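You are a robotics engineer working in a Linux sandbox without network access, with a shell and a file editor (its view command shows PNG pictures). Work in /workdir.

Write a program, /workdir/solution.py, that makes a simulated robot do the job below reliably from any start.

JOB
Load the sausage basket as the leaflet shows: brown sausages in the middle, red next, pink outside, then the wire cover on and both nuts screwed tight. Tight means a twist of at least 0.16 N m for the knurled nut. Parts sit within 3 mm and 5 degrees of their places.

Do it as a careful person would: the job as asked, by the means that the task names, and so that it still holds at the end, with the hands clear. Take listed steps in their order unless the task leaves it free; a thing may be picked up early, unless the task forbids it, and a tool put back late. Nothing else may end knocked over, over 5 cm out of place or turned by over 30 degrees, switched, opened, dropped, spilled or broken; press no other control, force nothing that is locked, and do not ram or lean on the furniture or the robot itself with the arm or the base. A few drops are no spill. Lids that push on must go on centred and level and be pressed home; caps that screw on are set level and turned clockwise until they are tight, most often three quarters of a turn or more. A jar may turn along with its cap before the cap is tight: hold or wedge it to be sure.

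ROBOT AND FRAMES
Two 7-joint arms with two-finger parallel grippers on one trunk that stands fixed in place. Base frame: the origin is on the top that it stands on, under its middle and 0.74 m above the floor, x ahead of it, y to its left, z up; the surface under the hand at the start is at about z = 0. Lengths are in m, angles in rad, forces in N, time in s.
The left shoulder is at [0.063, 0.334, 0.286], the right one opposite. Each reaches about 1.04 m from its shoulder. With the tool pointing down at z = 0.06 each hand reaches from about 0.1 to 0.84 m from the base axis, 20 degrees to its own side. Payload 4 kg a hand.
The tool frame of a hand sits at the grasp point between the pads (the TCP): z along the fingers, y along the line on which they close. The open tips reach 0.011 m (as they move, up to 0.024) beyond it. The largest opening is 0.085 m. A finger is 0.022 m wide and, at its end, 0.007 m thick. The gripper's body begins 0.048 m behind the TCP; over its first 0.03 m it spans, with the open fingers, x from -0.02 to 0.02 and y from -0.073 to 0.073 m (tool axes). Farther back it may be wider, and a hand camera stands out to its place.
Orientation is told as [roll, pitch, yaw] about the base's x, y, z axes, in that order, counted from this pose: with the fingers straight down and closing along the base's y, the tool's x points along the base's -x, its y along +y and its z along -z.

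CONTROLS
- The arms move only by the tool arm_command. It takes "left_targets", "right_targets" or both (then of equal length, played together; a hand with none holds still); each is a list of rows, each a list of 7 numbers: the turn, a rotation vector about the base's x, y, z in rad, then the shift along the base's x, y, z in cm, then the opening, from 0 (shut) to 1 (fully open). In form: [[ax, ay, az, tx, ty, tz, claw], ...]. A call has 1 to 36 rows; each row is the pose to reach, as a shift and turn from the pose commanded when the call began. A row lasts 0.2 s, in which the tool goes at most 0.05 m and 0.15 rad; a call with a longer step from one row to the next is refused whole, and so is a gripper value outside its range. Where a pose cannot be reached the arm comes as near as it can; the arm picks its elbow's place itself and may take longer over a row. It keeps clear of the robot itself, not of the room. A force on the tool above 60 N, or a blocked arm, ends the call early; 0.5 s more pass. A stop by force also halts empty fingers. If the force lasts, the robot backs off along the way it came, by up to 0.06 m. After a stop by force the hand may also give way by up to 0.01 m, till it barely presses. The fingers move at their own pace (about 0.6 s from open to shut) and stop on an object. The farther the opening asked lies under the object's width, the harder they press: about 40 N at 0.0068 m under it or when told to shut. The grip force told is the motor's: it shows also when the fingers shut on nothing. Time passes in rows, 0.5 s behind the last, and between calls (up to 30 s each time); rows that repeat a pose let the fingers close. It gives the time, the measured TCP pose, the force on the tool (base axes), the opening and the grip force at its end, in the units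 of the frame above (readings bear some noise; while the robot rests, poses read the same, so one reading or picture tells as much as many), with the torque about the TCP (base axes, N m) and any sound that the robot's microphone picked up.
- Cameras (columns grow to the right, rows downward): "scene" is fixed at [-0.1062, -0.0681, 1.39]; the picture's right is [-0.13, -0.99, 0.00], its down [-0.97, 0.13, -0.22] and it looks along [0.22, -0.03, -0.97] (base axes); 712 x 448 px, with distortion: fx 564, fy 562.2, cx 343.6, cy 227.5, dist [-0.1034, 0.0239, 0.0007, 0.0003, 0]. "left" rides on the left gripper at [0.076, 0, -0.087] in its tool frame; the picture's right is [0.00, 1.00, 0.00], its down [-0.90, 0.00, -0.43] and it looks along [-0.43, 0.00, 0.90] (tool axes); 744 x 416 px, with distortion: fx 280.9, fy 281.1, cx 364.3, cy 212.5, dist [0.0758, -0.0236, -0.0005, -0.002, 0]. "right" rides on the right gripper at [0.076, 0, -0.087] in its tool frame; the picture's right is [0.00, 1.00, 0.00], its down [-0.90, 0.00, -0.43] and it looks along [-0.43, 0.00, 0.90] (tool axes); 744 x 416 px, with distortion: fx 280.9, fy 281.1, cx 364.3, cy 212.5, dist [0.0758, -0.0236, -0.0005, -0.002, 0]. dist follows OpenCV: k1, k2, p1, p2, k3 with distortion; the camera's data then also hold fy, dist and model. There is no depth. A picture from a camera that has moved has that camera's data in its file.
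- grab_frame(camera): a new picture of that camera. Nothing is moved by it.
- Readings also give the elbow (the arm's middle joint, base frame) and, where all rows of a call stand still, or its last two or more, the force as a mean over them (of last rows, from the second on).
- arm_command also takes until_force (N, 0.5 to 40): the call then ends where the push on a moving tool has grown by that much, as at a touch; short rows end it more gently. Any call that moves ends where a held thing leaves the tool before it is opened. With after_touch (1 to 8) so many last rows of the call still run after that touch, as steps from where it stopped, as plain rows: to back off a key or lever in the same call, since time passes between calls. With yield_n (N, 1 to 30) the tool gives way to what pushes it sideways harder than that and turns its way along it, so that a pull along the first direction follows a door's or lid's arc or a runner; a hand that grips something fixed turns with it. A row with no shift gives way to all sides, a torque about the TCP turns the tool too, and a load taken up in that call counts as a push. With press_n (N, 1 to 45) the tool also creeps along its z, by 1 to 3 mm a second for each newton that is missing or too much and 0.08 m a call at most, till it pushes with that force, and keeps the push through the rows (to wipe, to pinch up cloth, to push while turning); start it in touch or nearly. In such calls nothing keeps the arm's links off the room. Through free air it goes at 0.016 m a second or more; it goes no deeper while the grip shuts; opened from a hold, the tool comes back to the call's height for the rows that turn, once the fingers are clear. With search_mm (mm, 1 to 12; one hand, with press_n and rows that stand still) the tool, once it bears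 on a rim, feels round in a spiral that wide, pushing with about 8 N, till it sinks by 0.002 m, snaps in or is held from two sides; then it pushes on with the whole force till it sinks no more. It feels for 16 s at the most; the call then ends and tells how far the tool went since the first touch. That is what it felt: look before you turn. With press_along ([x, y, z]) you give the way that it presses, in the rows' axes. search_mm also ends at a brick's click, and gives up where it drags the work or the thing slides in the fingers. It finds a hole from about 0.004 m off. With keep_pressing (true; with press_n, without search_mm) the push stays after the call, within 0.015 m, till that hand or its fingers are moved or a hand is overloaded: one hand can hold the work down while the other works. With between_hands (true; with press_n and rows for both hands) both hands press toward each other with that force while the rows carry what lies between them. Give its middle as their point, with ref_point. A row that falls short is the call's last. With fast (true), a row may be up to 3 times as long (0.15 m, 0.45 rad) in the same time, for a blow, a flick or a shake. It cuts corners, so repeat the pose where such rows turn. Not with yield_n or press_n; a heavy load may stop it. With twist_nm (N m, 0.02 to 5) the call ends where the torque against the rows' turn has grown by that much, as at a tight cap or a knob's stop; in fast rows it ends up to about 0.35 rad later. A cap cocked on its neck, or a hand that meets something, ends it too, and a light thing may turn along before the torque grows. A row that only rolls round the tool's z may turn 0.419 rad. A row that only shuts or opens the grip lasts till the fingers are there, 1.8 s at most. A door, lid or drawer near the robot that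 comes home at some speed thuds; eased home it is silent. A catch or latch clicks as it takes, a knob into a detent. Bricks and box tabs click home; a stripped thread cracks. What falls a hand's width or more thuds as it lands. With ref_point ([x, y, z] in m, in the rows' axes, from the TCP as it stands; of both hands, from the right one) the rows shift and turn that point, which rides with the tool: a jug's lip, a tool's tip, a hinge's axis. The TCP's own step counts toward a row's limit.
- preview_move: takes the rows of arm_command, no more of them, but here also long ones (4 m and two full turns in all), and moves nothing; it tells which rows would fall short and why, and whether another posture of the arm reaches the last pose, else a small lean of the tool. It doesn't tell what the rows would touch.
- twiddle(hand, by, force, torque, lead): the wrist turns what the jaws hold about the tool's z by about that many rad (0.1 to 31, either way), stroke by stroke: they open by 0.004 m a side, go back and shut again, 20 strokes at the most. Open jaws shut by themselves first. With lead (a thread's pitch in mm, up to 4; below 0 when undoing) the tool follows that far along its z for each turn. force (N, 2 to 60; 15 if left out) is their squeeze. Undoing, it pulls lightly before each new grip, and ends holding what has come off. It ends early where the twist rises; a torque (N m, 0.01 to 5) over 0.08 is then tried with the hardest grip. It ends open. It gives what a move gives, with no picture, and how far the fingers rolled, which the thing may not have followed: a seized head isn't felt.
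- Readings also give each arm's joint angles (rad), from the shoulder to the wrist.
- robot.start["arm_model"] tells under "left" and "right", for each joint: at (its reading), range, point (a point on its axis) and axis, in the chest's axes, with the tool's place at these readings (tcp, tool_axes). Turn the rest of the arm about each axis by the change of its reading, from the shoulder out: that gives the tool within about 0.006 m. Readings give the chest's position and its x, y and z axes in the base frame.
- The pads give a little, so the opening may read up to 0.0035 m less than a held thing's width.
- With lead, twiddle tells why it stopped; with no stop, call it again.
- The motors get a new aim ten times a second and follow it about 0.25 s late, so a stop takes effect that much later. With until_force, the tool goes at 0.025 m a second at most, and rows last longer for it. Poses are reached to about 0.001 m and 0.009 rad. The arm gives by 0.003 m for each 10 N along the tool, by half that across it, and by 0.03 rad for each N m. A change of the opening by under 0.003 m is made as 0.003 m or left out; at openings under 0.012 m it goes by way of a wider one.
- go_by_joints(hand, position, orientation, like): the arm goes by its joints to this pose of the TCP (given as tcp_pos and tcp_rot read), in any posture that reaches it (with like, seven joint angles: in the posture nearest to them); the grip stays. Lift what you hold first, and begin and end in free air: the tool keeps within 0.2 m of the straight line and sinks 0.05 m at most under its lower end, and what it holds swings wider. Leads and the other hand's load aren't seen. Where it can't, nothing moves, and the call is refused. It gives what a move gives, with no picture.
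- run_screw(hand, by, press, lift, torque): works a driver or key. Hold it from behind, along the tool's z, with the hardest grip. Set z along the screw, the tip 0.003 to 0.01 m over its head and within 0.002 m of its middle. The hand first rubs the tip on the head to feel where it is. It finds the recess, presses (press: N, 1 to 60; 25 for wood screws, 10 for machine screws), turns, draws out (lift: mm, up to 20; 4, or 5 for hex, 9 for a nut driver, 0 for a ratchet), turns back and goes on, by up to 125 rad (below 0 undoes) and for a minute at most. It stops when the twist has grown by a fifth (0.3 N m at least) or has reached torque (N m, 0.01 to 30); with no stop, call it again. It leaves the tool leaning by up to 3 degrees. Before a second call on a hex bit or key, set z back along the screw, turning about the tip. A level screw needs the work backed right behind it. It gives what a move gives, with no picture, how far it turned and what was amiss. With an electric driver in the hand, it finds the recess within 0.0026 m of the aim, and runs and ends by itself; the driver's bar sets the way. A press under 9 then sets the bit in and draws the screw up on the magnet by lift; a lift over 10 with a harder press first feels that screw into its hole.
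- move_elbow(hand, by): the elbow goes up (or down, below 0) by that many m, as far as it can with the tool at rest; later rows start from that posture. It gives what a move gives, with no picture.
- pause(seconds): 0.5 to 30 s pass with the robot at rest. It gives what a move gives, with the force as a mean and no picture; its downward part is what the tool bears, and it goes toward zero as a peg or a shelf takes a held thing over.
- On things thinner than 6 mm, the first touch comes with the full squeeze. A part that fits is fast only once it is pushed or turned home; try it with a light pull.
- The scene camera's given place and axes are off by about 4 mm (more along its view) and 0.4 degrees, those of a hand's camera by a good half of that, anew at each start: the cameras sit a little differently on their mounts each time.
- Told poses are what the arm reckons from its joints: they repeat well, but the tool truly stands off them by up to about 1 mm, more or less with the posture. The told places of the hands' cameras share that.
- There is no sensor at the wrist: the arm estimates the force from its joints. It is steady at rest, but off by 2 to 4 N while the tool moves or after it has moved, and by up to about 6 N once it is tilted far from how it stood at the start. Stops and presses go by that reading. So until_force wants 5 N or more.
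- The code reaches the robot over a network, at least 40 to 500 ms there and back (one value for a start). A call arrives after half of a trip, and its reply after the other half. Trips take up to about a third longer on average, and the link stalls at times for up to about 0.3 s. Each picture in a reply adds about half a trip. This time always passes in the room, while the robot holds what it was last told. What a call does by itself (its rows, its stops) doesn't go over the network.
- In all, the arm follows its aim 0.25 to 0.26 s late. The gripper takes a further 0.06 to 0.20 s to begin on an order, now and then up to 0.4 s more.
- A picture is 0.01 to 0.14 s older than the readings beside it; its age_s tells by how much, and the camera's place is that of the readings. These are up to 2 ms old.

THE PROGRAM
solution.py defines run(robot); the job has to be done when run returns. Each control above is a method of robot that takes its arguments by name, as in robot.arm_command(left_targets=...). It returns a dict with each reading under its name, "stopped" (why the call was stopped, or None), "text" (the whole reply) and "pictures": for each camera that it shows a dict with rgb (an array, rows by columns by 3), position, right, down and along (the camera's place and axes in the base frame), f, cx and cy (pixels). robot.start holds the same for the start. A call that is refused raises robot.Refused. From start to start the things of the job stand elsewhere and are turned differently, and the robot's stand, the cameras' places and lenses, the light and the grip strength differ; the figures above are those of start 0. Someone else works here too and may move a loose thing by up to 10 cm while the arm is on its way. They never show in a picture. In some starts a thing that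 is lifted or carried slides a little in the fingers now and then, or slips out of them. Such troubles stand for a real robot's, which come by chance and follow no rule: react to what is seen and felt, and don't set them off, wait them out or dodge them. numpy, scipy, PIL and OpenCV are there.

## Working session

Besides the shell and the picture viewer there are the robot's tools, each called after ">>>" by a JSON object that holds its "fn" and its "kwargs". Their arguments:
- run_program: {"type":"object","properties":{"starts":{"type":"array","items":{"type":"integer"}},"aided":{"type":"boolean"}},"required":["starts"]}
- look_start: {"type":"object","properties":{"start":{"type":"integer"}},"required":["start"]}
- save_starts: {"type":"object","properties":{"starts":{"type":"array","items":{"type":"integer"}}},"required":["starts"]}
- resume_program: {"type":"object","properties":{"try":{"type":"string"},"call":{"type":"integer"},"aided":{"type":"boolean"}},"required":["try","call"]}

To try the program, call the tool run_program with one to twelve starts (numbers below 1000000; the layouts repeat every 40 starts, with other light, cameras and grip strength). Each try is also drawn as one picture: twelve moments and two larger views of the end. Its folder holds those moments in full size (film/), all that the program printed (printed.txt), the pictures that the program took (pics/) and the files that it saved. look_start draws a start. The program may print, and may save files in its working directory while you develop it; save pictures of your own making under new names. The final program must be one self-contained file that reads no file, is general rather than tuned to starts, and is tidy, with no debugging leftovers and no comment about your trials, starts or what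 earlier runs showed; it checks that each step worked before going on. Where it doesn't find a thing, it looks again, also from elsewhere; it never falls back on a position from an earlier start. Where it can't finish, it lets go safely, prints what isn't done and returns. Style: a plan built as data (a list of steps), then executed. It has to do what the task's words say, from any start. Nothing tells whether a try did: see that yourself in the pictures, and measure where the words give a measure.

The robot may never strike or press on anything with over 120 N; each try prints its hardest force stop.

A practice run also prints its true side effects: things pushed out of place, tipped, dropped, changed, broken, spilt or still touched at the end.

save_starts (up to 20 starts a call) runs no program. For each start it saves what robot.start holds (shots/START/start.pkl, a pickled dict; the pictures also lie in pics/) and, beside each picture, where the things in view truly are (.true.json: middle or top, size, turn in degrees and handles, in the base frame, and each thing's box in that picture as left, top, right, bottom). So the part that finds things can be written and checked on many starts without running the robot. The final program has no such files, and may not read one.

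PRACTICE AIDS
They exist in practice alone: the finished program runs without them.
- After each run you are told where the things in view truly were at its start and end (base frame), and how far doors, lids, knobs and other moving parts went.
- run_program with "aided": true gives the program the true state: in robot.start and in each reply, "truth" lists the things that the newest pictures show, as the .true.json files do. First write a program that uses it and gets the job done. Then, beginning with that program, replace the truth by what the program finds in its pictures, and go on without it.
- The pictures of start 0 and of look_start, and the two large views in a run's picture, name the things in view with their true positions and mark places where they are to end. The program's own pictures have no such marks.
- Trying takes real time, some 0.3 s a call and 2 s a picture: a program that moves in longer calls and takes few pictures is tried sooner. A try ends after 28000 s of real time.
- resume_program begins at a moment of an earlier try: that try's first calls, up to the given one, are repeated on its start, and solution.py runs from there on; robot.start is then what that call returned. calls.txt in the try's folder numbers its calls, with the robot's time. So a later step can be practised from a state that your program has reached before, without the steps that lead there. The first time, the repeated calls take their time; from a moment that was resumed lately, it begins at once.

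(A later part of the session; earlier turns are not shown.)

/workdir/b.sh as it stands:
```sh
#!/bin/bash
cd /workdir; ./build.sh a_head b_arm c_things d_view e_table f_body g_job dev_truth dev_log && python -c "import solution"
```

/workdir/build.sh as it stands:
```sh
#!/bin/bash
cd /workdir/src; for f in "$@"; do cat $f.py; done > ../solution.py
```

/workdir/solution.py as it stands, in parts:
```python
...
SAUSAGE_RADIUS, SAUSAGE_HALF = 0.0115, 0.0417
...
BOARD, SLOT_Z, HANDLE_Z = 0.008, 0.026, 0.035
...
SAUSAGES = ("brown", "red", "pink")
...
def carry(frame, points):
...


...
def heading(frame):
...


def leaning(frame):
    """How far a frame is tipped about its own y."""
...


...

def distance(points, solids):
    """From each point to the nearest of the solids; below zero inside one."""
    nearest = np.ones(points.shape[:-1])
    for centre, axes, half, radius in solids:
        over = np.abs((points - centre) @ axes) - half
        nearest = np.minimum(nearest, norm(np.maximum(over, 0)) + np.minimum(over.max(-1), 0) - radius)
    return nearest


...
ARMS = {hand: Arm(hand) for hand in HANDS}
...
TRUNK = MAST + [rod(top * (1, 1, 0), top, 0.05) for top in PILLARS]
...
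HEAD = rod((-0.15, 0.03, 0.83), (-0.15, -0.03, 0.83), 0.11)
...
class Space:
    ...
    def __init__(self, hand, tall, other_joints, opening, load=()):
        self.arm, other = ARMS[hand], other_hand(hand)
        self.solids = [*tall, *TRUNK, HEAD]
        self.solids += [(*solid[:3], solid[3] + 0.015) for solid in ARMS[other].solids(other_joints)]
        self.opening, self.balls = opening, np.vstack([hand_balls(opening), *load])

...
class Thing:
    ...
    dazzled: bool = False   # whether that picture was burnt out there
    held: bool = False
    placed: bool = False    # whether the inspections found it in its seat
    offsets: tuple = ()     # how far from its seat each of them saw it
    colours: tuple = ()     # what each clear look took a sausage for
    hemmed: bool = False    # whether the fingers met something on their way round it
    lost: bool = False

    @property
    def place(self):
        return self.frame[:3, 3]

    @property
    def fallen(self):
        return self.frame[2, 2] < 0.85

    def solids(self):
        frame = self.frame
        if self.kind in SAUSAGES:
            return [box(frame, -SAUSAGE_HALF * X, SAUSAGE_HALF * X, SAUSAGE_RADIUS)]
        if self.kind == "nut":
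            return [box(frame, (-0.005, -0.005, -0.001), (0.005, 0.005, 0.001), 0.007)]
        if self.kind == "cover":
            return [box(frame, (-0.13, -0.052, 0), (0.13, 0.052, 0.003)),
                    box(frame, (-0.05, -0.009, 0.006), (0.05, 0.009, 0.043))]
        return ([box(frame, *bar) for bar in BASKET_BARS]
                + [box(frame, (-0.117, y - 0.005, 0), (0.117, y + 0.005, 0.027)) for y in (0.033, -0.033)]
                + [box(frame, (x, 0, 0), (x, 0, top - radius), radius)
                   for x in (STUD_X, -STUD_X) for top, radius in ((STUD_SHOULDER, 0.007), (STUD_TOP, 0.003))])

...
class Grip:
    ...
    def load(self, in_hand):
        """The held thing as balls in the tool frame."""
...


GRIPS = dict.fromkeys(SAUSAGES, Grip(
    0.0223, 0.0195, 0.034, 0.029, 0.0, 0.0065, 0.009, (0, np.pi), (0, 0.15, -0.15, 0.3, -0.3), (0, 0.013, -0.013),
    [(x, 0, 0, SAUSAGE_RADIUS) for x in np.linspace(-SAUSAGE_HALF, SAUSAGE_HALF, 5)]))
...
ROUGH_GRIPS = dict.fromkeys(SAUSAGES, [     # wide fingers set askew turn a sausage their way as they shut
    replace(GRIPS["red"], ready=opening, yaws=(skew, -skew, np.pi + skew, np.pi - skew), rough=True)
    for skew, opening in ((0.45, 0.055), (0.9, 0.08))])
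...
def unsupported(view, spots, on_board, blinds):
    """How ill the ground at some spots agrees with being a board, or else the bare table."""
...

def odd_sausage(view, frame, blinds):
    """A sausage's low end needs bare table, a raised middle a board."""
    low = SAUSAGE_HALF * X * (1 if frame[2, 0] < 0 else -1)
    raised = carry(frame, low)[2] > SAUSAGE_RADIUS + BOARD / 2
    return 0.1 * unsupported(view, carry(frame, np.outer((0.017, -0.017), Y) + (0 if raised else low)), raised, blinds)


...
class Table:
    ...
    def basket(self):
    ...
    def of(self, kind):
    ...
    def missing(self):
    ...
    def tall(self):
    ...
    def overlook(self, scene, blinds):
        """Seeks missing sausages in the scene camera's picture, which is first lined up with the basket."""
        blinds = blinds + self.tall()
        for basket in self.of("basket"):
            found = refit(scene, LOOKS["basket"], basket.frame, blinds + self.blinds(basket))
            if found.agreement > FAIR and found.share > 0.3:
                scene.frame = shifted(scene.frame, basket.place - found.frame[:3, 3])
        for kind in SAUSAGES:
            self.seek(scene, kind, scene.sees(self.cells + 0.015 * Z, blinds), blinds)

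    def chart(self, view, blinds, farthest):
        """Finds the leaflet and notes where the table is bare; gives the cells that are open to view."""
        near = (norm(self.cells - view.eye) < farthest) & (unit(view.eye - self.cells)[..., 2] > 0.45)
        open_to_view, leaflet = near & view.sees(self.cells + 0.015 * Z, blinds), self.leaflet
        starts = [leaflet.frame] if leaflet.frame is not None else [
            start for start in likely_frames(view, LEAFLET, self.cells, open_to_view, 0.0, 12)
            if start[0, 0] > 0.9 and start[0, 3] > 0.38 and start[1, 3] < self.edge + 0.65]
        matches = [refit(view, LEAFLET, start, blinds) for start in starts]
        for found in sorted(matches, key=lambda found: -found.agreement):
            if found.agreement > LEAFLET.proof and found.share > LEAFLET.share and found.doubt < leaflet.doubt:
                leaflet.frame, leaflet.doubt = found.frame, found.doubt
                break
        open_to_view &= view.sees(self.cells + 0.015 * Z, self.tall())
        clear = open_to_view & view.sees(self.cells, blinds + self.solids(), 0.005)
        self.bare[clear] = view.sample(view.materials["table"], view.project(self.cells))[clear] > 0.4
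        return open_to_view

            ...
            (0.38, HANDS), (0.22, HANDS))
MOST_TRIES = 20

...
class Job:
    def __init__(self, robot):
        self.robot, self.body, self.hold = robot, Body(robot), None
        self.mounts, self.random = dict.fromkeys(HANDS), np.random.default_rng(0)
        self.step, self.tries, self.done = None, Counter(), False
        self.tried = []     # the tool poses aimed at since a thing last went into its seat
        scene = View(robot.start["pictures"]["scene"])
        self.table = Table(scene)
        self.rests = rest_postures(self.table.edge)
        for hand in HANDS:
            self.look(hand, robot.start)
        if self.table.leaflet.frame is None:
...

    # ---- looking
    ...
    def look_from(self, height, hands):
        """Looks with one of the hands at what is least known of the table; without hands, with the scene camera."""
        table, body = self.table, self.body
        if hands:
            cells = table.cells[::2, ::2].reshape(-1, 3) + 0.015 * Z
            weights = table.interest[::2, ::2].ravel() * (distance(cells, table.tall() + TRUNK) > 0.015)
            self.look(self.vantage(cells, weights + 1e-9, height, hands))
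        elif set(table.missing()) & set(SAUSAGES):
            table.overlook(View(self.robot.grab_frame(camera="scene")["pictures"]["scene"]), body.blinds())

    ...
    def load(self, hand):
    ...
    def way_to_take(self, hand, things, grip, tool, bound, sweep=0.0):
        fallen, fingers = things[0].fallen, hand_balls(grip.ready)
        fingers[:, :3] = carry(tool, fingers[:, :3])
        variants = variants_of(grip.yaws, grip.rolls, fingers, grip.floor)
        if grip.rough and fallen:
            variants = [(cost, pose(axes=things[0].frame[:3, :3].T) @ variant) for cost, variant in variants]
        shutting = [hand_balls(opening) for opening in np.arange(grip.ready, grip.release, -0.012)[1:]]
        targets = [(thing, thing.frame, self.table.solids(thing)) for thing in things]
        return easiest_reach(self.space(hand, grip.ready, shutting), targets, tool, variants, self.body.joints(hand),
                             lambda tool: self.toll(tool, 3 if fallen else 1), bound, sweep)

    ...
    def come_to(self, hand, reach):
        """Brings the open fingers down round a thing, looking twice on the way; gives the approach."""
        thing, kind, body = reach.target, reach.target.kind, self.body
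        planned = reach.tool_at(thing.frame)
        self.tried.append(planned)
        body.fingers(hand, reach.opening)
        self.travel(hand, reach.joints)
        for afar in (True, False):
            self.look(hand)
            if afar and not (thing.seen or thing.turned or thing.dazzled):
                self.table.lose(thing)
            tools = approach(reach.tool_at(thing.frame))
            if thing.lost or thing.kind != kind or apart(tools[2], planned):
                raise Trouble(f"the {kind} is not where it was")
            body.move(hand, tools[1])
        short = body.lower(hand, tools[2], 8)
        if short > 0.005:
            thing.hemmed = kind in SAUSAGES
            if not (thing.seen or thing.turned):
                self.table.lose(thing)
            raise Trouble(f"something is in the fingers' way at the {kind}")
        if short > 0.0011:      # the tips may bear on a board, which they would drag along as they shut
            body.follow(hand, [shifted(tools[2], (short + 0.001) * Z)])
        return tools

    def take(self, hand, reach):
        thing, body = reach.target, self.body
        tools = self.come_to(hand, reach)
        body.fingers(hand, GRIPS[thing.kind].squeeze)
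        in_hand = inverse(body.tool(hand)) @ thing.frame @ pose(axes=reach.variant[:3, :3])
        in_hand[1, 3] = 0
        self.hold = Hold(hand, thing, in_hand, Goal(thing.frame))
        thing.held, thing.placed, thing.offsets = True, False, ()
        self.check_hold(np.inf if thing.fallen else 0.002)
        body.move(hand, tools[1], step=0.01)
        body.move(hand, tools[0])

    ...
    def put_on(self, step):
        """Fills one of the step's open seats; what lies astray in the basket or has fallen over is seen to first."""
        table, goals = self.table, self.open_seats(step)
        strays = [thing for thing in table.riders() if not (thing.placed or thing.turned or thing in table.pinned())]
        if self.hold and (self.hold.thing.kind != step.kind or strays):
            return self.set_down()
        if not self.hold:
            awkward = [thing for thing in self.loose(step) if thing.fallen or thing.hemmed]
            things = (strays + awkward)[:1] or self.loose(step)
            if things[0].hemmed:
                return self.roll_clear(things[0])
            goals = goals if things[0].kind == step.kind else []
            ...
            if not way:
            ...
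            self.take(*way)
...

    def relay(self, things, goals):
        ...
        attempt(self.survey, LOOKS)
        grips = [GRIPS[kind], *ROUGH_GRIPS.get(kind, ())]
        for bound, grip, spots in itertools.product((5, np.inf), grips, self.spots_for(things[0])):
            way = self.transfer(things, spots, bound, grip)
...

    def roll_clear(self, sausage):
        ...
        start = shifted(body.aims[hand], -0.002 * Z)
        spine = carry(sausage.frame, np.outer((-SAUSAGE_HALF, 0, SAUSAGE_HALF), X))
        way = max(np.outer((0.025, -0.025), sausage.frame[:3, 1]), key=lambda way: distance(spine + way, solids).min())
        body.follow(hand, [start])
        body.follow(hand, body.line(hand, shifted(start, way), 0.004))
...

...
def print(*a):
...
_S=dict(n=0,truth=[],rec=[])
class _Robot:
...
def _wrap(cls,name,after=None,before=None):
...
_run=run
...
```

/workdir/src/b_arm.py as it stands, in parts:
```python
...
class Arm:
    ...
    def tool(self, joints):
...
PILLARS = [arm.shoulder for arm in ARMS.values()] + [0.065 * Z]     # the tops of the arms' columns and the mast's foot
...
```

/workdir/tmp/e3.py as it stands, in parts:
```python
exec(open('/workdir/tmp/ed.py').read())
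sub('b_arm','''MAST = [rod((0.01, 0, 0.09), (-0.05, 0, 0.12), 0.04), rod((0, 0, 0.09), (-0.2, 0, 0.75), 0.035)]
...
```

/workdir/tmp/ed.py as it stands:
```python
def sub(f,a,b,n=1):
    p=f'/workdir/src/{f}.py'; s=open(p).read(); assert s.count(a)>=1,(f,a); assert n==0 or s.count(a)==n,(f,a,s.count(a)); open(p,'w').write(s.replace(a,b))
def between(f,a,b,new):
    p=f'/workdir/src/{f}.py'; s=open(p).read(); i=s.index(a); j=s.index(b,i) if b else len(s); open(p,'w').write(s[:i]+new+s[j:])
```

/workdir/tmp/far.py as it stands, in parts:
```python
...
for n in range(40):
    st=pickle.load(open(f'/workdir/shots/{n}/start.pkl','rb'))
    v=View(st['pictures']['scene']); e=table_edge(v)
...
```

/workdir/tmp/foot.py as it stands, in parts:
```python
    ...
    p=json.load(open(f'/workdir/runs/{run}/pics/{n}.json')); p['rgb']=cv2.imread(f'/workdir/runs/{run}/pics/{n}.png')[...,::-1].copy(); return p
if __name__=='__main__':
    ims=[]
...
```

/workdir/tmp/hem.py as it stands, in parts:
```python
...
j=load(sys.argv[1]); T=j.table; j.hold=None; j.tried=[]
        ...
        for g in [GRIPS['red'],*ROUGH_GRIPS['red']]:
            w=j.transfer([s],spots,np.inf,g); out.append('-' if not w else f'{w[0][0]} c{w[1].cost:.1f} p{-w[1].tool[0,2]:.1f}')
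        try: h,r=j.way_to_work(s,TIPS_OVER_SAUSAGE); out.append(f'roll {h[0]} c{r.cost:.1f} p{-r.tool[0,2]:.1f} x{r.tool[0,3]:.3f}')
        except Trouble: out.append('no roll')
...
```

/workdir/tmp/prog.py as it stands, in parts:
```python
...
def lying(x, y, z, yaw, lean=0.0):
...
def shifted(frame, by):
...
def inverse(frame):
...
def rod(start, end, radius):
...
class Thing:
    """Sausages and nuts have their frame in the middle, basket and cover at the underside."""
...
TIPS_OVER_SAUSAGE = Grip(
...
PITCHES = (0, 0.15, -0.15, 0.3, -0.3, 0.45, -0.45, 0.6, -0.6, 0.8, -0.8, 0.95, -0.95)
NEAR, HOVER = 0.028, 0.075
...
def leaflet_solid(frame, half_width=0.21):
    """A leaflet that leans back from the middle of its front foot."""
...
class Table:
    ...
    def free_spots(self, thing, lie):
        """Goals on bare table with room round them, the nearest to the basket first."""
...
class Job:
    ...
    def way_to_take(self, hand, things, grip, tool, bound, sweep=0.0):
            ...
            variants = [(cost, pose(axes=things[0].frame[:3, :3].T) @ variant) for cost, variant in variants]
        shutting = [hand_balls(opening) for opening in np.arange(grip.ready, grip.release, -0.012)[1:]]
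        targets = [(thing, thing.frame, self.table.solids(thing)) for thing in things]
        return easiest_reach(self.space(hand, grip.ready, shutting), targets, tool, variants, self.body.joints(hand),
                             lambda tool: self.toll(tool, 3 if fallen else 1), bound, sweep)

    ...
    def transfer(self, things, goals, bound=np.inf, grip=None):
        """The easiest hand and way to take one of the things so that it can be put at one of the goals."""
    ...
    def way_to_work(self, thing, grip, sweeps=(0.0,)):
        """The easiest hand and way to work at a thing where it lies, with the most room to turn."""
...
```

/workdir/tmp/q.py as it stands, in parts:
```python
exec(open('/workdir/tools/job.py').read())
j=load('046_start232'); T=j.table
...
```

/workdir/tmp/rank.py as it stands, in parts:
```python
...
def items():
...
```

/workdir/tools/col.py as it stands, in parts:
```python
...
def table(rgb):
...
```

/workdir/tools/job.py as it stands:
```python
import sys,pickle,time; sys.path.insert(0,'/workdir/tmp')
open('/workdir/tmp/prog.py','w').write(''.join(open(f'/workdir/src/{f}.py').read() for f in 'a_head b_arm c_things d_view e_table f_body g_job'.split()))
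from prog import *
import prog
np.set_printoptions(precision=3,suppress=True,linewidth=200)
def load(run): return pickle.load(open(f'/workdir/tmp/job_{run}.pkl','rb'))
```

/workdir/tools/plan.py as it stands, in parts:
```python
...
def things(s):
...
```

```bash
mkdir -p /workdir/tmp/rp && cd /workdir/tmp/rp && export OMP_NUM_THREADS=1 && cp ../../runs/046_start232/solution.py old046.py && cat > rp.py <<'E'
import pickle,sys,numpy as np
import old046 as P
R=pickle.load(open('/workdir/runs/046_start232/rec.pkl','rb'))
class Fake:
    class Refused(Exception): pass
    start=R[0][2]; i=0
    def __getattr__(s,name):
        def f(**k):
            Fake.i+=1; nm,kk,rep=R[Fake.i]; assert nm==name,(Fake.i,nm,name)
            if isinstance(rep,str): raise s.Refused(rep)
            return rep
        return f
import types
def after(j,r,*a,**k):
    n=P._S['n']
    if n>=91:
        print(n,[((t.place*1000).round(1),round(np.degrees(P.heading(t.frame))),round(np.degrees(P.leaning(t.frame))),t.seen,round(t.doubt*1000,1)) for t in j.table.of('nut') if not t.turned],flush=True)
    if n in(112,115):
        rb=j.robot; j.robot=j.body.robot=types.SimpleNamespace(start=R[0][2]); st,tr=j.step,j.tries; j.step=None; j.tries=None
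        pickle.dump(j,open(f'job{n}.pkl','wb')); j.robot=j.body.robot=rb; j.step,j.tries=st,tr
    if n>131: sys.exit()
P._wrap(P.Job,'look',after)
P._run(P._Robot(Fake()))
E
nohup python3 rp.py > rp.txt 2>&1 &
cd /workdir && cat > tmp/e4.py <<'E'
exec(open('/workdir/tmp/ed.py').read())
sub('e_table','''    """A sausage's low end needs bare table, a raised middle a board."""
    low = SAUSAGE_HALF * X * (1 if frame[2, 0] < 0 else -1)
    raised = carry(frame, low)[2] > SAUSAGE_RADIUS + BOARD / 2
    return 0.1 * unsupported(view, carry(frame, np.outer((0.017, -0.017), Y) + (0 if raised else low)), raised, blinds)
''','''    """A sausage's low end needs bare table, a raised end a board; with both raised, only the middle does."""
    ends, beside = carry(frame, np.outer((SAUSAGE_HALF, -SAUSAGE_HALF), X)), np.outer((0.017, -0.017), frame[:3, 1])
    raised = ends[:, 2] > SAUSAGE_RADIUS + BOARD / 2
    parts = [(frame[:3, 3], True)] if raised.all() else zip(ends, raised)
    return 0.1 * sum(unsupported(view, place + beside, on_board, blinds) for place, on_board in parts)
''')
sub('a_head','''def distance(points, solids):''','''def swollen(solids, by):
    return [(*solid[:3], solid[3] + by) for solid in solids]


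def distance(points, solids):''')
sub('b_arm','''        self.solids = [*tall, *TRUNK, HEAD]
        self.solids += [(*solid[:3], solid[3] + 0.015) for solid in ARMS[other].solids(other_joints)]
''','''        self.solids = [*tall, *TRUNK, HEAD, *swollen(ARMS[other].solids(other_joints), 0.015)]
''')
sub('g_job','''(thing, thing.frame, self.table.solids(thing)) for thing in things]''','''(thing, thing.frame, swollen(self.table.solids(thing), 0.004 * thing.hemmed)) for thing in things]''')
sub('g_job','thing.hemmed = kind in SAUSAGES','thing.hemmed = not thing.turned')
sub('g_job','thing.held, thing.placed, thing.offsets = True, False, ()','thing.held, thing.placed, thing.hemmed, thing.offsets = True, False, False, ()')
sub('g_job','            if things[0].hemmed:\n','            if things[0].hemmed and things[0].kind in SAUSAGES:\n')
sub('c_things','''    def solids(self):
        frame = self.frame
        if self.kind in SAUSAGES:''','''    @property
    def spine(self):
        """Points along a sausage's middle."""
        return carry(self.frame, np.outer(np.linspace(-SAUSAGE_HALF, SAUSAGE_HALF, 5), X))

    def solids(self):
        frame = self.frame
        if self.kind in SAUSAGES:''')
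sub('g_job','''        spine = carry(sausage.frame, np.outer((-SAUSAGE_HALF, 0, SAUSAGE_HALF), X))
        way = max(np.outer((0.025, -0.025), sausage.frame[:3, 1]), key=lambda way: distance(spine + way, solids).min())
''','''        ways = np.outer((0.025, -0.025), sausage.frame[:3, 1])
        way = max(ways, key=lambda way: distance(sausage.spine + way, solids).min())
''')
sub('g_job','''        grips = [GRIPS[kind], *ROUGH_GRIPS.get(kind, ())]
''','''        no_room_to_turn = kind in SAUSAGES and distance(things[0].spine, TRUNK).min() < 0.025
        grips = [GRIPS[kind]] + ([] if no_room_to_turn else ROUGH_GRIPS.get(kind, []))
''')
sub('g_job','''        if self.table.leaflet.frame is None:
            self.table.chart(scene, self.body.blinds(), 2.0)
''','''        self.table.seek_leaflet(scene, self.body.blinds())
''')
sub('g_job','''        elif set(table.missing()) & set(SAUSAGES):
''','''        elif set(table.missing()) & set(SAUSAGES) or table.leaflet.frame is None:
''')
sub('e_table','''        """Seeks missing sausages in the scene camera's picture, which is first lined up with the basket."""
        blinds = blinds + self.tall()
''','''        """Seeks leaflet and sausages in the scene camera's picture; for the latter it is lined up with the basket."""
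        self.seek_leaflet(scene, blinds)
        blinds = blinds + self.tall()
''')
sub('e_table','''    def chart(self, view, blinds, farthest):''','''    def seek_leaflet(self, scene, blinds):
        if self.leaflet.frame is None:
            self.chart(scene, blinds, 2.0)

    def chart(self, view, blinds, farthest):''')
sub('g_job','MOST_TRIES = 20','MOST_TRIES = 30')
E
python3 tmp/e4.py && ./b.sh && python3 tmp/hem.py 039_start156 | cut -c1-110 | grep -E "foot"
```

```text
foot -90 0 ['-', '-', '-', 'no roll'] 3.6
foot -90 0.015 ['-', '-', 'l c2.5 p0.7', 'roll l c0.9 p0.7 x0.051'] 3.5
foot -90 0.03 ['-', 'l c0.9 p0.7', 'l c1.0 p-0.3', 'roll l c0.7 p0.4 x0.046'] 4.2
foot -45 0 ['-', '-', '-', 'no roll'] 3.8
foot -45 0.015 ['-', '-', 'l c0.9 p0.7', 'roll r c1.5 p0.7 x0.051'] 3.5
foot -45 0.03 ['-', 'r c0.9 p0.7', 'l c0.6 p0.4', 'roll r c0.8 p0.4 x0.046'] 3.3
foot 0 0 ['-', '-', '-', 'no roll'] 3.5
foot 0 0.015 ['-', '-', 'r c1.6 p0.7', 'roll r c0.8 p-0.1 x-0.041'] 3.5
foot 0 0.03 ['-', 'r c5.6 p0.6', 'r c0.6 p0.4', 'roll r c0.9 p-0.1 x-0.023'] 3.7
foot 45 0 ['-', '-', '-', 'roll r c2.2 p-0.4 x-0.046'] 4.1
foot 45 0.015 ['-', '-', '-', 'roll r c1.8 p-0.3 x-0.044'] 4.0
foot 45 0.03 ['-', '-', 'r c1.3 p-0.1', 'roll r c1.3 p-0.1 x-0.041'] 3.8
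foot 90 0 ['-', '-', '-', 'no roll'] 4.3
foot 90 0.015 ['-', '-', 'r c4.8 p0.7', 'no roll'] 3.8
foot 90 0.03 ['-', 'r c3.4 p0.8', 'r c2.1 p-0.6', 'no roll'] 4.1
```

```bash
cd /workdir && export OMP_NUM_THREADS=1 && cat > tmp/e5.py <<'E'
exec(open('/workdir/tmp/ed.py').read())
sub('c_things','''    0.0, 0.0, 0.0, 0.0, SAUSAGE_RADIUS + 0.005, 0.0, 0.0, (0, np.pi), (0,), (0, 0.02, -0.02, 0.038, -0.038), [])
''','''    0.0, 0.0, 0.0, 0.0, SAUSAGE_RADIUS + 0.005, 0.0, 0.0, (0, np.pi), GRIPS["red"].rolls,
    (0, 0.02, -0.02, 0.038, -0.038), [])
''')
E
python3 tmp/e5.py; sed -i 's/for g in \[GRIPS\[.red.\],\*ROUGH_GRIPS\[.red.\]\]:/for g in []:/; s/ x{r.tool\[0,3\]:.3f}/ x{r.tool[0,3]:.3f} r{r.variant[2,1]:.2f}/' tmp/hem.py;  python3 tmp/hem.py 039_start156 | cut -c1-110; cat tmp/rp/rp.txt | tail -5
```

```text
edge -0.6750000000000111 basket [ 0.209 -0.327  0.001]
foot -90 0 ['roll l c1.6 p0.4 x0.028 r0.30'] 0.9
foot -90 0.015 ['roll l c1.6 p0.4 x0.008 r0.30'] 0.6
foot -90 0.03 ['roll l c1.5 p0.4 x0.008 r0.30'] 0.6
foot -45 0 ['roll l c1.7 p-0.0 x-0.020 r0.30'] 0.8
foot -45 0.015 ['roll l c1.7 p-0.0 x-0.038 r0.30'] 0.9
foot -45 0.03 ['roll r c0.8 p0.4 x0.046 r0.00'] 0.8
foot 0 0 ['roll l c2.0 p0.4 x0.046 r-0.30'] 0.8
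foot 0 0.015 ['roll r c0.8 p-0.1 x-0.041 r0.00'] 0.7
foot 0 0.03 ['roll r c0.9 p-0.1 x-0.023 r0.00'] 0.5
foot 45 0 ['roll r c1.8 p-0.0 x-0.020 r-0.30'] 0.8
foot 45 0.015 ['roll r c1.5 p0.1 x-0.017 r-0.30'] 0.8
foot 45 0.03 ['roll r c1.5 p0.1 x0.003 r-0.30'] 0.5
foot 90 0 ['roll r c1.6 p0.4 x0.028 r-0.30'] 0.9
foot 90 0.015 ['roll r c1.6 p0.4 x0.046 r-0.30'] 1.0
foot 90 0.03 ['roll r c1.7 p0.4 x0.046 r-0.30'] 1.0
left -135 0 ['roll r c2.1 p0.6 x0.031 r0.30'] 0.7
left -135 0.015 ['roll r c0.9 p0.7 x0.051 r0.00'] 0.6
left -135 0.03 ['roll r c1.9 p0.4 x0.008 r0.30'] 0.4
left -90 0 ['roll r c2.4 p0.3 x0.044 r-0.30'] 0.8
left -90 0.015 ['roll r c3.2 p0.6 x0.049 r-0.30'] 0.8
left -90 0.03 ['no roll'] 0.7
left -45 0 ['roll r c2.1 p-0.3 x-0.044 r0.30'] 0.7
left -45 0.015 ['no roll'] 0.6
left -45 0.03 ['no roll'] 0.6
left 0 0 ['no roll'] 0.4
left 0 0.015 ['no roll'] 0.4
left 0 0.03 ['no roll'] 0.5
right 135 0 ['roll l c1.2 p-0.6 x-0.049 r0.00'] 0.8
right 135 0.015 ['roll l c2.1 p0.6 x0.049 r-0.30'] 0.8
right 135 0.03 ['roll r c2.6 p0.7 x0.033 r0.00'] 0.7
right 90 0 ['roll l c1.7 p0.6 x0.031 r-0.30'] 0.4
right 90 0.015 ['roll l c1.7 p0.6 x0.049 r-0.30'] 0.7
right 90 0.03 ['roll l c3.2 p0.6 x0.011 r0.30'] 0.7
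right 45 0 ['roll l c1.8 p0.3 x0.044 r-0.30'] 0.4
right 45 0.015 ['roll l c1.9 p0.3 x0.026 r0.30'] 0.4
right 45 0.03 ['roll l c1.5 p0.3 x0.026 r0.30'] 0.5
right 0 0 ['roll l c1.7 p0.6 x0.031 r0.30'] 0.5
right 0 0.015 ['roll l c1.7 p0.6 x0.011 r0.30'] 0.3
right 0 0.03 ['roll l c1.5 p0.4 x0.008 r0.30'] 0.4
```

```bash
cd /workdir && for i in $(seq 56); do pgrep -f rp.py >/dev/null || break; sleep 10; done; cat tmp/rp/rp.txt | grep -v "^\[" | cut -c1-120 | head -45
```

```text
(no output)
```

```bash
cd /workdir && for i in $(seq 56); do pgrep -f "python3 rp.py" >/dev/null || break; sleep 10; done; tail -3 tmp/rp/log.txt | cut -c1-100; cat tmp/rp/rp.txt | grep -v "^\[" | cut -c1-120 | head -45
```

```text
  look38 r t1104 z0.22 miss['nut'] ba(0.6,1.6,-0.0,0.3°) co(0.6,1.5,0.1,-0.5°)
inspect br[-19.9  -0.3  25.2]P br[19.9 -1.3 25.3]P re[56.7  0.1 26.1]P
PRINT relay red
```

```bash
cd /workdir && export OMP_NUM_THREADS=1 && top -bn1 | head -12 | tail -6; tail -5 tmp/rp/rp.txt | cut -c1-200; ./b.sh
```

```text
  PID USER      PR  NI    VIRT    RES    SHR S  %CPU  %MEM     TIME+ COMMAND
12020 agent     20   0  609148 309352  51868 R  98.4   7.6  12:43.29 python3.13
    1 root      10 -10   67568  14424  10076 S   0.0   0.4   3:48.90 process_a+
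    2 root      20   0       0      0      0 S   0.0   0.0   0:00.02 kthreadd
    3 root      20   0       0      0      0 S   0.0   0.0   0:00.00 pool_work+
    4 root       0 -20       0      0      0 I   0.0   0.0   0:00.00 kworker/R+
```

>>> {"fn": "resume_program", "kwargs": {"try": "045_start232", "call": 114, "aided": true}}

```text
start 232: the program ran to its end; ended at 1032 s after 280 calls; force stops 0; side effects: none; picture: runs/047_start232/film.png
truly, at the start (base frame, m): sausage basket middle [0.267, -0.059, 0.026], turned -91.0 degrees; pork sausage middle [0.253, 0.167, 0.02], turned -7.0 degrees; chorizo sausage middle [0.091, 0.205, 0.018], turned 54.0 degrees; beef sausage middle [0.193, 0.169, 0.02], turned -2.0 degrees; beef sausage middle [0.447, -0.285, 0.012], turned -130.0 degrees; chorizo sausage middle [0.265, -0.329, 0.02], turned 9.0 degrees; pork sausage middle [0.175, -0.306, 0.02], turned 42.0 degrees; wire cover middle [0.41, 0.001, 0.022], turned -89.0 degrees; knurled nut middle [0.49, 0.196, 0.008], turned -142.0 degrees; knurled nut middle [0.131, -0.09, 0.008], turned -179.0 degrees; leaflet middle [0.61, -0.083, 0.133], turned -91.0 degrees; meat board middle [0.265, -0.329, 0.004], turned -81.0 degrees; courgette slice middle [0.406, 0.328, 0.022], turned -130.0 degrees; corn wheel middle [0.33, 0.328, 0.023], turned 110.0 degrees; corn wheel middle [0.406, 0.403, 0.023], turned -170.0 degrees
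truly, at the end (base frame, m): sausage basket middle [0.267, -0.059, 0.026], turned -91.0 degrees; pork sausage middle [0.268, 0.037, 0.026], turned -91.0 degrees; chorizo sausage middle [0.268, -0.002, 0.026], turned 89.0 degrees; beef sausage middle [0.267, -0.039, 0.026], turned -91.0 degrees; beef sausage middle [0.266, -0.078, 0.026], turned -91.0 degrees; chorizo sausage middle [0.267, -0.115, 0.026], turned 90.0 degrees; pork sausage middle [0.13, -0.347, 0.012], turned 22.0 degrees; wire cover middle [0.41, 0.001, 0.022], turned -89.0 degrees; knurled nut middle [0.49, 0.196, 0.008], turned -142.0 degrees; knurled nut middle [0.131, -0.09, 0.008], turned -179.0 degrees
.]
[666s] no hand gets at the pink
[678s] relay pink
[678s] roll pink [ 127. -348.   12.]
[678s] no hand gets at the pink
[689s] relay pink
[689s] roll pink [ 128. -349.   11.]
[689s] no hand gets at the pink
[698s] relay pink
[698s] roll pink [ 128. -347.   11.]
[698s] no hand gets at the pink
[712s] relay pink
[712s] roll pink [ 128. -348.   12.]
[712s] no hand gets at the pink
[722s] relay pink
[722s] roll pink [ 128. -348.   11.]
[722s] no hand gets at the pink
[733s] relay pink
[733s] roll pink [ 127. -347.   11.]
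[733s] no hand gets at the pink
[744s] relay pink
[744s] roll pink [ 127. -347.   12.]
[744s] no hand gets at the pink
[760s] relay pink
[760s] roll pink [ 128. -348.   12.]
[760s] no hand gets at the pink
[771s] relay pink
[771s] roll pink [ 128. -346.   11.]
[771s] no hand gets at the pink
[784s] relay pink
[784s] roll pink [ 127. -348.   11.]
[784s] no hand gets at the pink
[796s] relay pink
[796s] roll pink [ 127. -347.   12.]
[796s] no hand gets at the pink
[808s] relay pink
[808s] roll pink [ 127. -346.   11.]
[808s] no hand gets at the pink
[821s] relay pink
[821s] roll pink [ 127. -347.   11.]
[821s] no hand gets at the pink
[833s] relay pink
[833s] roll pink [ 127. -347.   11.]
[833s] no hand gets at the pink
[847s] relay pink
[847s] roll pink [ 127. -347.   11.]
[847s] no hand gets at the pink
[858s] relay pink
[858s] roll pink [ 127. -348.   11.]
[858s] no hand gets at the pink
[869s] relay pink
[869s] roll pink [ 127. -347.   11.]
[869s] no hand gets at the pink
[881s] relay pink
[881s] roll pink [ 127. -347.   11.]
[881s] no hand gets at the pink
[899s] relay pink
[899s] roll pink [ 128. -349.   11.]
[899s] no hand gets at the pink
[912s] relay pink
[912s] roll pink [ 127. -348.   12.]
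[912s] no hand gets at the pink
[923s] relay pink
[923s] roll pink [ 130. -339.   20.]
[950s] the hand did not come to its pose
[964s] relay pink
[964s] roll pink [ 129. -348.   12.]
[964s] no hand gets at the pink
[984s] relay pink
[984s] roll pink [ 127. -348.   11.]
[984s] no hand gets at the pink
[994s] relay pink
[994s] roll pink [ 128. -347.   11.]
[994s] no hand gets at the pink
[1006s] relay pink
[1006s] roll pink [ 127. -347.   11.]
[1006s] no hand gets at the pink
[1020s] relay pink
[1020s] roll pink [ 127. -348.   11.]
[1020s] no hand gets at the pink
[1032s] Not done: pink sausages outside
[1032s] Not done: wire cover on the studs
[1032s] Not done: nuts started on the studs
[1032s] Not done: nuts screwed tight
[1032s] looks 85 cpu 275
```

```bash
cd /workdir && grep -v "held a" runs/047_start232/log.txt | cut -c1-135 | awk '/PRINT|take|LOSE|stop|SLID|lower/ || /look/ && /z0.0/' | sed -n 1,48p;  cat tmp/rp/rp.txt | grep -v "^\[" | cut -c1-120 | head -45
```

```text
PRINT relay red
PRINT roll red [11. 62. 11.]
  look8 r t376 z0.08 miss[] re(0.2,1.1,-0.3,0.2°)
  lower short 0.3
   stop arm_command stopped in row 4 (right hand): the force on the tool changed by as muc
   stop arm_command stopped in row 2 (right hand): the force on the tool changed by as muc
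  lower short 9.5
PRINT relay red
PRINT roll red [17. 73. 12.]
  look11 r t404 z0.08 miss[] re(0.1,0.6,-0.2,0.2°)
  lower short -0.6
   stop arm_command stopped in row 4 (right hand): the force on the tool changed by as muc
   stop arm_command stopped in row 2 (right hand): the force on the tool changed by as muc
  lower short 10.6
PRINT the hand did not come to its pose
PRINT relay red
PRINT roll red [15. 71. 11.]
  look16 r t468 z0.08 miss[] re(-1.5,1.6,-0.9,-0.3°)
  lower short 0.4
   stop arm_command stopped in row 4 (right hand): the force on the tool changed by as muc
   stop arm_command stopped in row 2 (right hand): the force on the tool changed by as muc
  lower short 10.8
  look19 r t523 z0.06 miss[] re(-1.7,0.8,-1.0,-0.1°)
  lower short 0.6
take right red open 0.0229 F 6.6 cost 2.0 pitch 0.3
  look21 r t556 z0.07 miss[] ba(0.5,0.9,-0.2,0.2°) re*(0.6,1.2,0.3,-0.1°)
  lower short 2.5
  look24 r t584 z0.07 miss[] ba(-1.1,1.5,-0.2,0.5°) pi(-0.6,0.5,-0.3,-0.1°) co(0.4,1.4,0.8,-0.7°)
  lower short 0.1
take right pink open 0.0223 F 5.1 cost 0.1 pitch -0.0
  look26 r t601 z0.07 miss[] ba(-0.6,1.4,-0.7,0.2°) pi*(-0.6,0.6,-0.2,0.1°)
  lower short 1.9
  look29 l t633 z0.06 miss[] pi(-0.2,-0.7,-0.8,0.3°)
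  lower short -0.3
   stop arm_command stopped in row 5 (left hand): the held thing left the tool; the comman
PRINT stopped in row 5 (left hand): the held thing left the tool; the commanded pose is now the measured one
  LOSE pink [ 183.  -299.1  121.4]
PRINT the pink is not in the fingers
PRINT relay pink
PRINT roll pink [ 127. -349.   12.]
  LOSE pink [ 127.3 -348.6   11.5]
PRINT no hand gets at the pink
PRINT relay pink
PRINT roll pink [ 127. -347.   11.]
  LOSE pink [ 126.6 -347.2   11.5]
PRINT no hand gets at the pink
PRINT relay pink
PRINT roll pink [ 127. -348.   12.]
91 [(array([384.4, -68.8,  10. ]), -5, 41, True, np.float64(1.7))]
92 [(array([384.4, -68.8,  10. ]), -5, 41, np.True_, np.float64(1.7))]
93 [(array([387.4, -68.1,   9.9]), 76, 41, True, np.float64(1.0))]
94 [(array([387.4, -68.1,   9.9]), 76, 41, False, np.float64(1.0))]
95 [(array([385.1, -65.5,   9.9]), -8, 41, True, np.float64(1.0))]
96 [(array([385.1, -65.5,   9.9]), -8, 41, False, np.float64(1.0))]
97 [(array([387.5, -66.5,   8.2]), -7, 180, True, np.float64(0.9))]
98 [(array([388.2, -66.4,   8.2]), -7, 180, True, np.float64(1.4))]
99 [(array([387.7, -67.8,   8.2]), -7, 180, True, np.float64(1.7))]
100 [(array([387.2, -67.7,   8.3]), -7, -180, True, np.float64(0.7))]
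101 [(array([ 378.7, -153.3,  100.7]), 88, 90, False, np.float64(0.7))]
102 [(array([ 387.5, -107.7,   11.9]), 93, 90, True, np.float64(1.6))]
103 [(array([ 387.5, -107.7,   11.9]), 93, 90, False, np.float64(1.6))]
104 [(array([ 386.7, -107.6,   11.9]), 89, 90, True, np.float64(1.0))]
105 [(array([ 386.2, -107.8,   11.9]), 89, 90, True, np.float64(0.7))]
106 [(array([ 389.6, -108.2,   89.6]), 111, 0, False, np.float64(0.7))]
107 [(array([370.4, -59.8,   7.8]), 112, 0, True, np.float64(3.7))]
108 [(array([367.9, -57.4,   7.8]), 112, 0, True, np.float64(1.8))]
109 [(array([368.3, -59.7,   7.7]), 112, 0, True, np.float64(1.0))]
110 [(array([368.6, -59.3,   7.8]), 112, 0, True, np.float64(1.0))]
111 [(array([345.5, -27.9,  11.8]), 99, 90, True, np.float64(1.7))]
112 [(array([346.8, -25.8,   8.2]), 101, -180, True, np.float64(1.3))]
113 [(array([346.8, -25.8,   8.2]), 101, -180, np.True_, np.float64(1.3))]
114 [(array([346.5, -23.8,   8.2]), 101, 180, True, np.float64(1.5))]
115 [(array([346.5, -23.8,   8.2]), 101, 180, np.True_, np.float64(1.5))]
116 [(array([346.8, -23.3,   7.6]), 101, -180, True, np.float64(1.7))]
117 [(array([345.8, -23.6,   7.7]), 101, 180, True, np.float64(2.2))]
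118 [(array([345.8, -22.1,   7.8]), 101, 180, True, np.float64(1.5))]
119 [(array([346.8, -24. ,   8.2]), 101, 180, True, np.float64(1.0))]
120 [(array([346.3, -24. ,   8.2]), 101, 180, True, np.float64(0.7))]
121 [(array([346.5, -24. ,   7.9]), 101, 0, True, np.float64(1.3))]
122 [(array([345.1, -24.3,   8.2]), 101, 180, True, np.float64(0.9))]
123 [(array([345. , -23.9,   8.2]), 101, 180, True, np.float64(1.3))]
124 [(array([346.2, -24.1,   8.2]), 101, -180, True, np.float64(1.3))]
125 [(array([346.3, -24.2,   8.3]), 101, 180, True, np.float64(0.7))]
126 [(array([346.9, -24.4,   8.3]), 101, -180, True, np.float64(1.4))]
127 [(array([346.8, -24.6,   8.3]), 101, -180, True, np.float64(1.3))]
128 [(array([346.6, -24.4,   8.4]), 101, -180, True, np.float64(0.7))]
129 [(array([346.2, -23.8,   7.9]), 101, 0, True, np.float64(1.3))]
130 [(array([345.2, -24.3,   8.1]), 101, -180, True, np.float64(0.9))]
131 [(array([345.2, -24.3,   8.1]), 101, -180, np.True_, np.float64(0.9))]
132 [(array([345.2, -24.3,   8.1]), 101, -180, np.True_, np.float64(0.9))]
```

View /workdir/runs/047_start232/film.png

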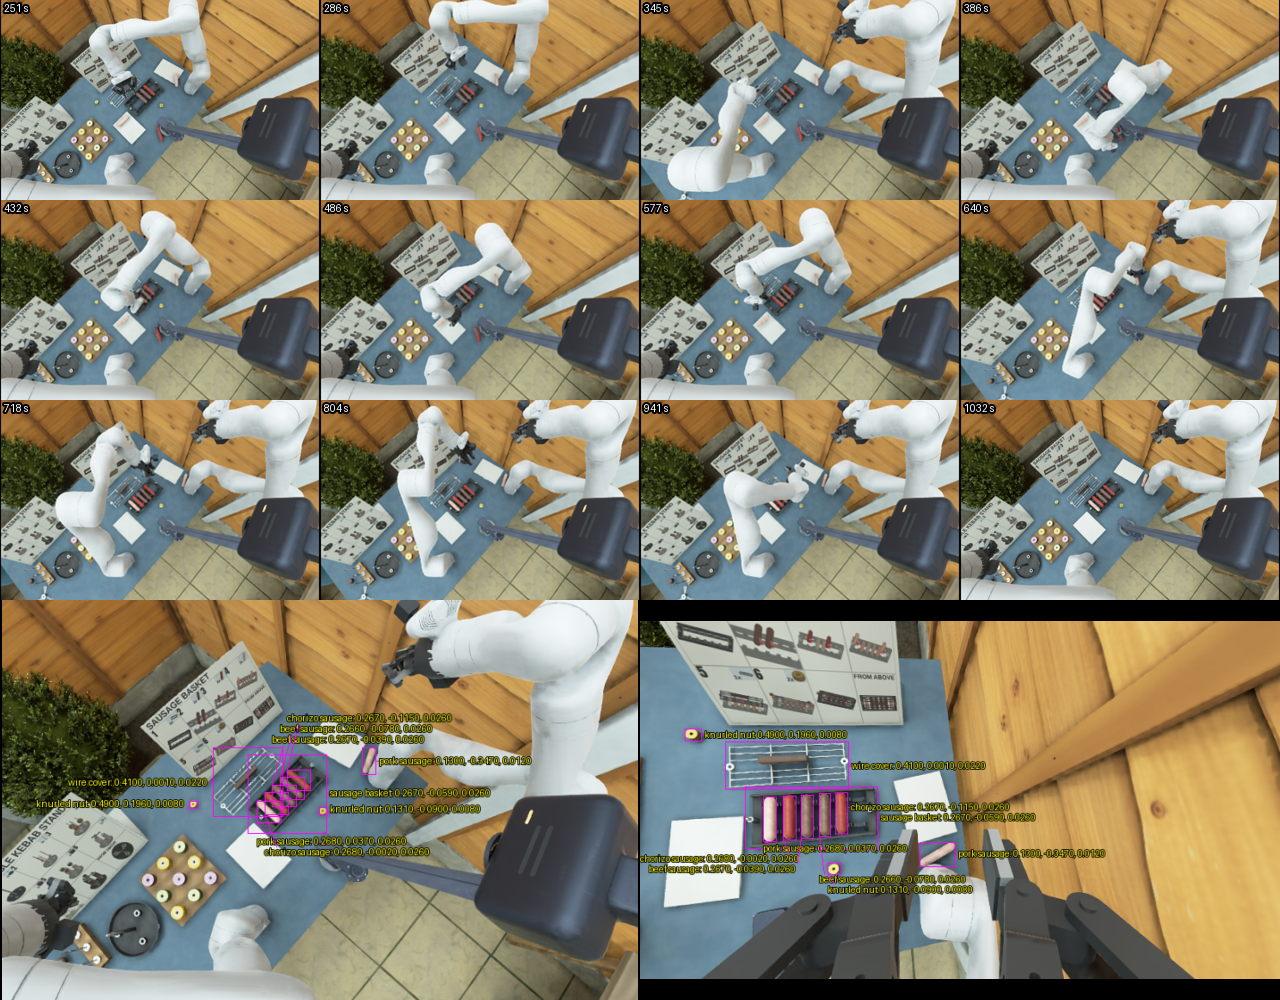

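```bash
cd /workdir && export OMP_NUM_THREADS=1 && pkill -f "python3 rp.py"; cat > tmp/e6.py <<'E'
exec(open('/workdir/tmp/ed.py').read())
sub('g_job','''        no_room_to_turn = kind in SAUSAGES and distance(things[0].spine, TRUNK).min() < 0.025
        grips = [GRIPS[kind]] + ([] if no_room_to_turn else ROUGH_GRIPS.get(kind, []))
''','''        grips = [GRIPS[kind], *ROUGH_GRIPS.get(kind, ())]
''')
sub('g_job','''grip.release, -0.012)[1:]]
''','''grip.release, -0.012)[1:]]
        if grip.rough and things[0].kind in SAUSAGES:      # the sausage needs room to turn
            shutting += [balls - (0, 0, 0, 0.004) for balls in grip.load(inverse(tool))]
''')
sub('c_things','''    @property
    def spine(self):
        """Points along a sausage's middle."""
        return carry(self.frame, np.outer(np.linspace(-SAUSAGE_HALF, SAUSAGE_HALF, 5), X))

''','')
sub('g_job','''        ways = np.outer((0.025, -0.025), sausage.frame[:3, 1])
        way = max(ways, key=lambda way: distance(sausage.spine + way, solids).min())
''','''        spine = carry(sausage.frame, np.outer(np.linspace(-SAUSAGE_HALF, SAUSAGE_HALF, 5), X))
        way = max(np.outer((0.025, -0.025), sausage.frame[:3, 1]), key=lambda way: distance(spine + way, solids).min())
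''')
E
python3 tmp/e6.py && cat > tmp/mc.py <<'E'
exec(open('/workdir/tools/job.py').read())
import types,collections
class Start:
    def __init__(s,n): s.start=pickle.load(open(f'/workdir/shots/{n}/start.pkl','rb'))
REAL=[rod(t*(1,1,0),t,0.046) for t in PILLARS]
def rolled(T,rng):
    """a sausage rolled sideways from a random place till it touches a pillar, the leaflet or the fence side"""
    obst={'pillar':REAL,'leaflet':[leaflet_solid(T.leaflet.frame)],'fence':T.tall()[:1]}
    while True:
        p=np.r_[rng.uniform(0.1,0.45),T.edge+rng.uniform(0.06,0.65),0.0115]; yaw=rng.uniform(0,2*np.pi); f=lying(*p,yaw)
        sp=carry(f,np.outer(np.linspace(-SAUSAGE_HALF,SAUSAGE_HALF,15),X)); path=sp+np.arange(0,0.15,0.001)[:,None,None]*f[:3,1]
        d={k:distance(path,o).min(1)<0.0116 for k,o in obst.items()}; hit=[(v.argmax(),k) for k,v in d.items() if v.any()]
        if not hit or min(hit)[0]==0: continue
        i,k=min(hit); f=shifted(f,(i-1)*0.001*f[:3,1])
        if distance(path[i],T.basket.solids()).min()<0.02 or path[i,:,0].min()<-0.05 or path[i,:,1].min()<T.edge-0.02: continue
        if k in sys.argv[1].split(','): return k,f
CROSS=replace(TIPS_OVER_SAUSAGE,yaws=tuple(np.pi/4*np.array([1,2,3,5,6,7])),rolls=(0,),shifts=(0,))
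def can(j,s,g):
    try: return j.way_to_work(s,g)
    except Trouble: j.table.things=[j.table.basket,s]; s.lost=False
if __name__=='__main__':
  C=collections.Counter()
  for n in map(int,sys.argv[3:]):
    j=Job(Start(n)); T=j.table; rng=np.random.default_rng(n)
    if not T.basket or T.leaflet.frame is None: continue
    for _ in range(int(sys.argv[2])):
        k,f=rolled(T,rng); s=Thing('red',f); T.things=[T.basket,s]; spots=T.free_spots(s,(0.0115,0))[:8]
        res='normal' if j.transfer([s],spots) else 'rough' if any(j.transfer([s],spots,np.inf,g) for g in ROUGH_GRIPS['red']) else 'roll' if can(j,s,TIPS_OVER_SAUSAGE) else 'cross' if can(j,s,CROSS) else 'NONE'
        C[k,res]+=1
        if res in('NONE','cross'): print(n,round(T.edge,2),k,res,(f[:2,3]*1000).round(),round(np.degrees(heading(f))%180),len(spots),flush=True)
  print(sorted(C.items()))
E
(timeout 560 python3 tmp/mc.py pillar 10 32 1 2 3 4 5 6 7 > tmp/mc1.txt 2>&1 & timeout 560 python3 tmp/mc.py leaflet,fence 8 32 1 2 3 4 5 6 7 > tmp/mc2.txt 2>&1; wait); cat tmp/mc1.txt tmp/mc2.txt
```

```text
5 -0.41 pillar cross [ 145. -380.] 138 8
6 -0.43 pillar cross [ 137. -374.] 117 8
[(('pillar', 'cross'), 2), (('pillar', 'normal'), 35), (('pillar', 'roll'), 13)]
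5 -0.41 fence NONE [ 349. -417.] 1 8
[(('fence', 'NONE'), 1), (('fence', 'normal'), 5), (('fence', 'roll'), 4), (('leaflet', 'normal'), 26), (('leaflet', 'roll'), 4)]
```

```bash
cd /workdir && export OMP_NUM_THREADS=1 && cat > tmp/mc3.py <<'E'
src=open('/workdir/tmp/mc.py').read().split("if __name__")[0]; exec(src)
j=load('046_start232'); T=j.table; j.tried=[]; T.leaflet.frame=lying(0.515,-0.083,0,0)
for p in ((0.13,-0.347,112),(0.127,-0.348,112),(0.011,0.062,148),(0.028,0.056,128),(0.046,0.052,128)):
    s=Thing('red',lying(p[0],p[1],0.0115,np.radians(p[2]))); T.things=[T.basket,s]; spots=T.free_spots(s,(0.0115,0))[:8]; out=[]
    for g in [GRIPS['red'],*ROUGH_GRIPS['red'],*[replace(g,rough=False) for g in ROUGH_GRIPS['red']]]:
        w=j.transfer([s],spots,np.inf,g); out.append('-' if not w else f'{w[0][0]} c{w[1].cost:.1f}')
    for g in (TIPS_OVER_SAUSAGE,CROSS):
        w=can(j,s,g); out.append('-' if not w else f'{w[0][0]} c{w[1].cost:.1f} p{-w[1].tool[0,2]:.1f} yaw{np.degrees(heading(w[1].variant)):.0f}')
    print(p,len(spots),out)
E
python3 tmp/mc3.py
```

```text
(0.13, -0.347, 112) 8 ['-', '-', '-', 'l c4.0', 'l c1.5', '-', 'l c0.8 p0.7 yaw-90']
(0.127, -0.348, 112) 8 ['-', '-', '-', 'l c4.1', 'l c1.7', '-', 'l c0.9 p0.7 yaw-90']
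(0.011, 0.062, 148) 8 ['-', '-', '-', '-', 'r c1.4', 'r c2.6 p-0.0 yaw-0', '-']
(0.028, 0.056, 128) 8 ['-', '-', '-', '-', 'r c1.1', 'r c1.5 p-0.0 yaw180', '-']
(0.046, 0.052, 128) 8 ['-', '-', '-', '-', 'r c1.0', 'r c1.4 p-0.0 yaw180', 'r c0.9 p0.6 yaw-90']
```

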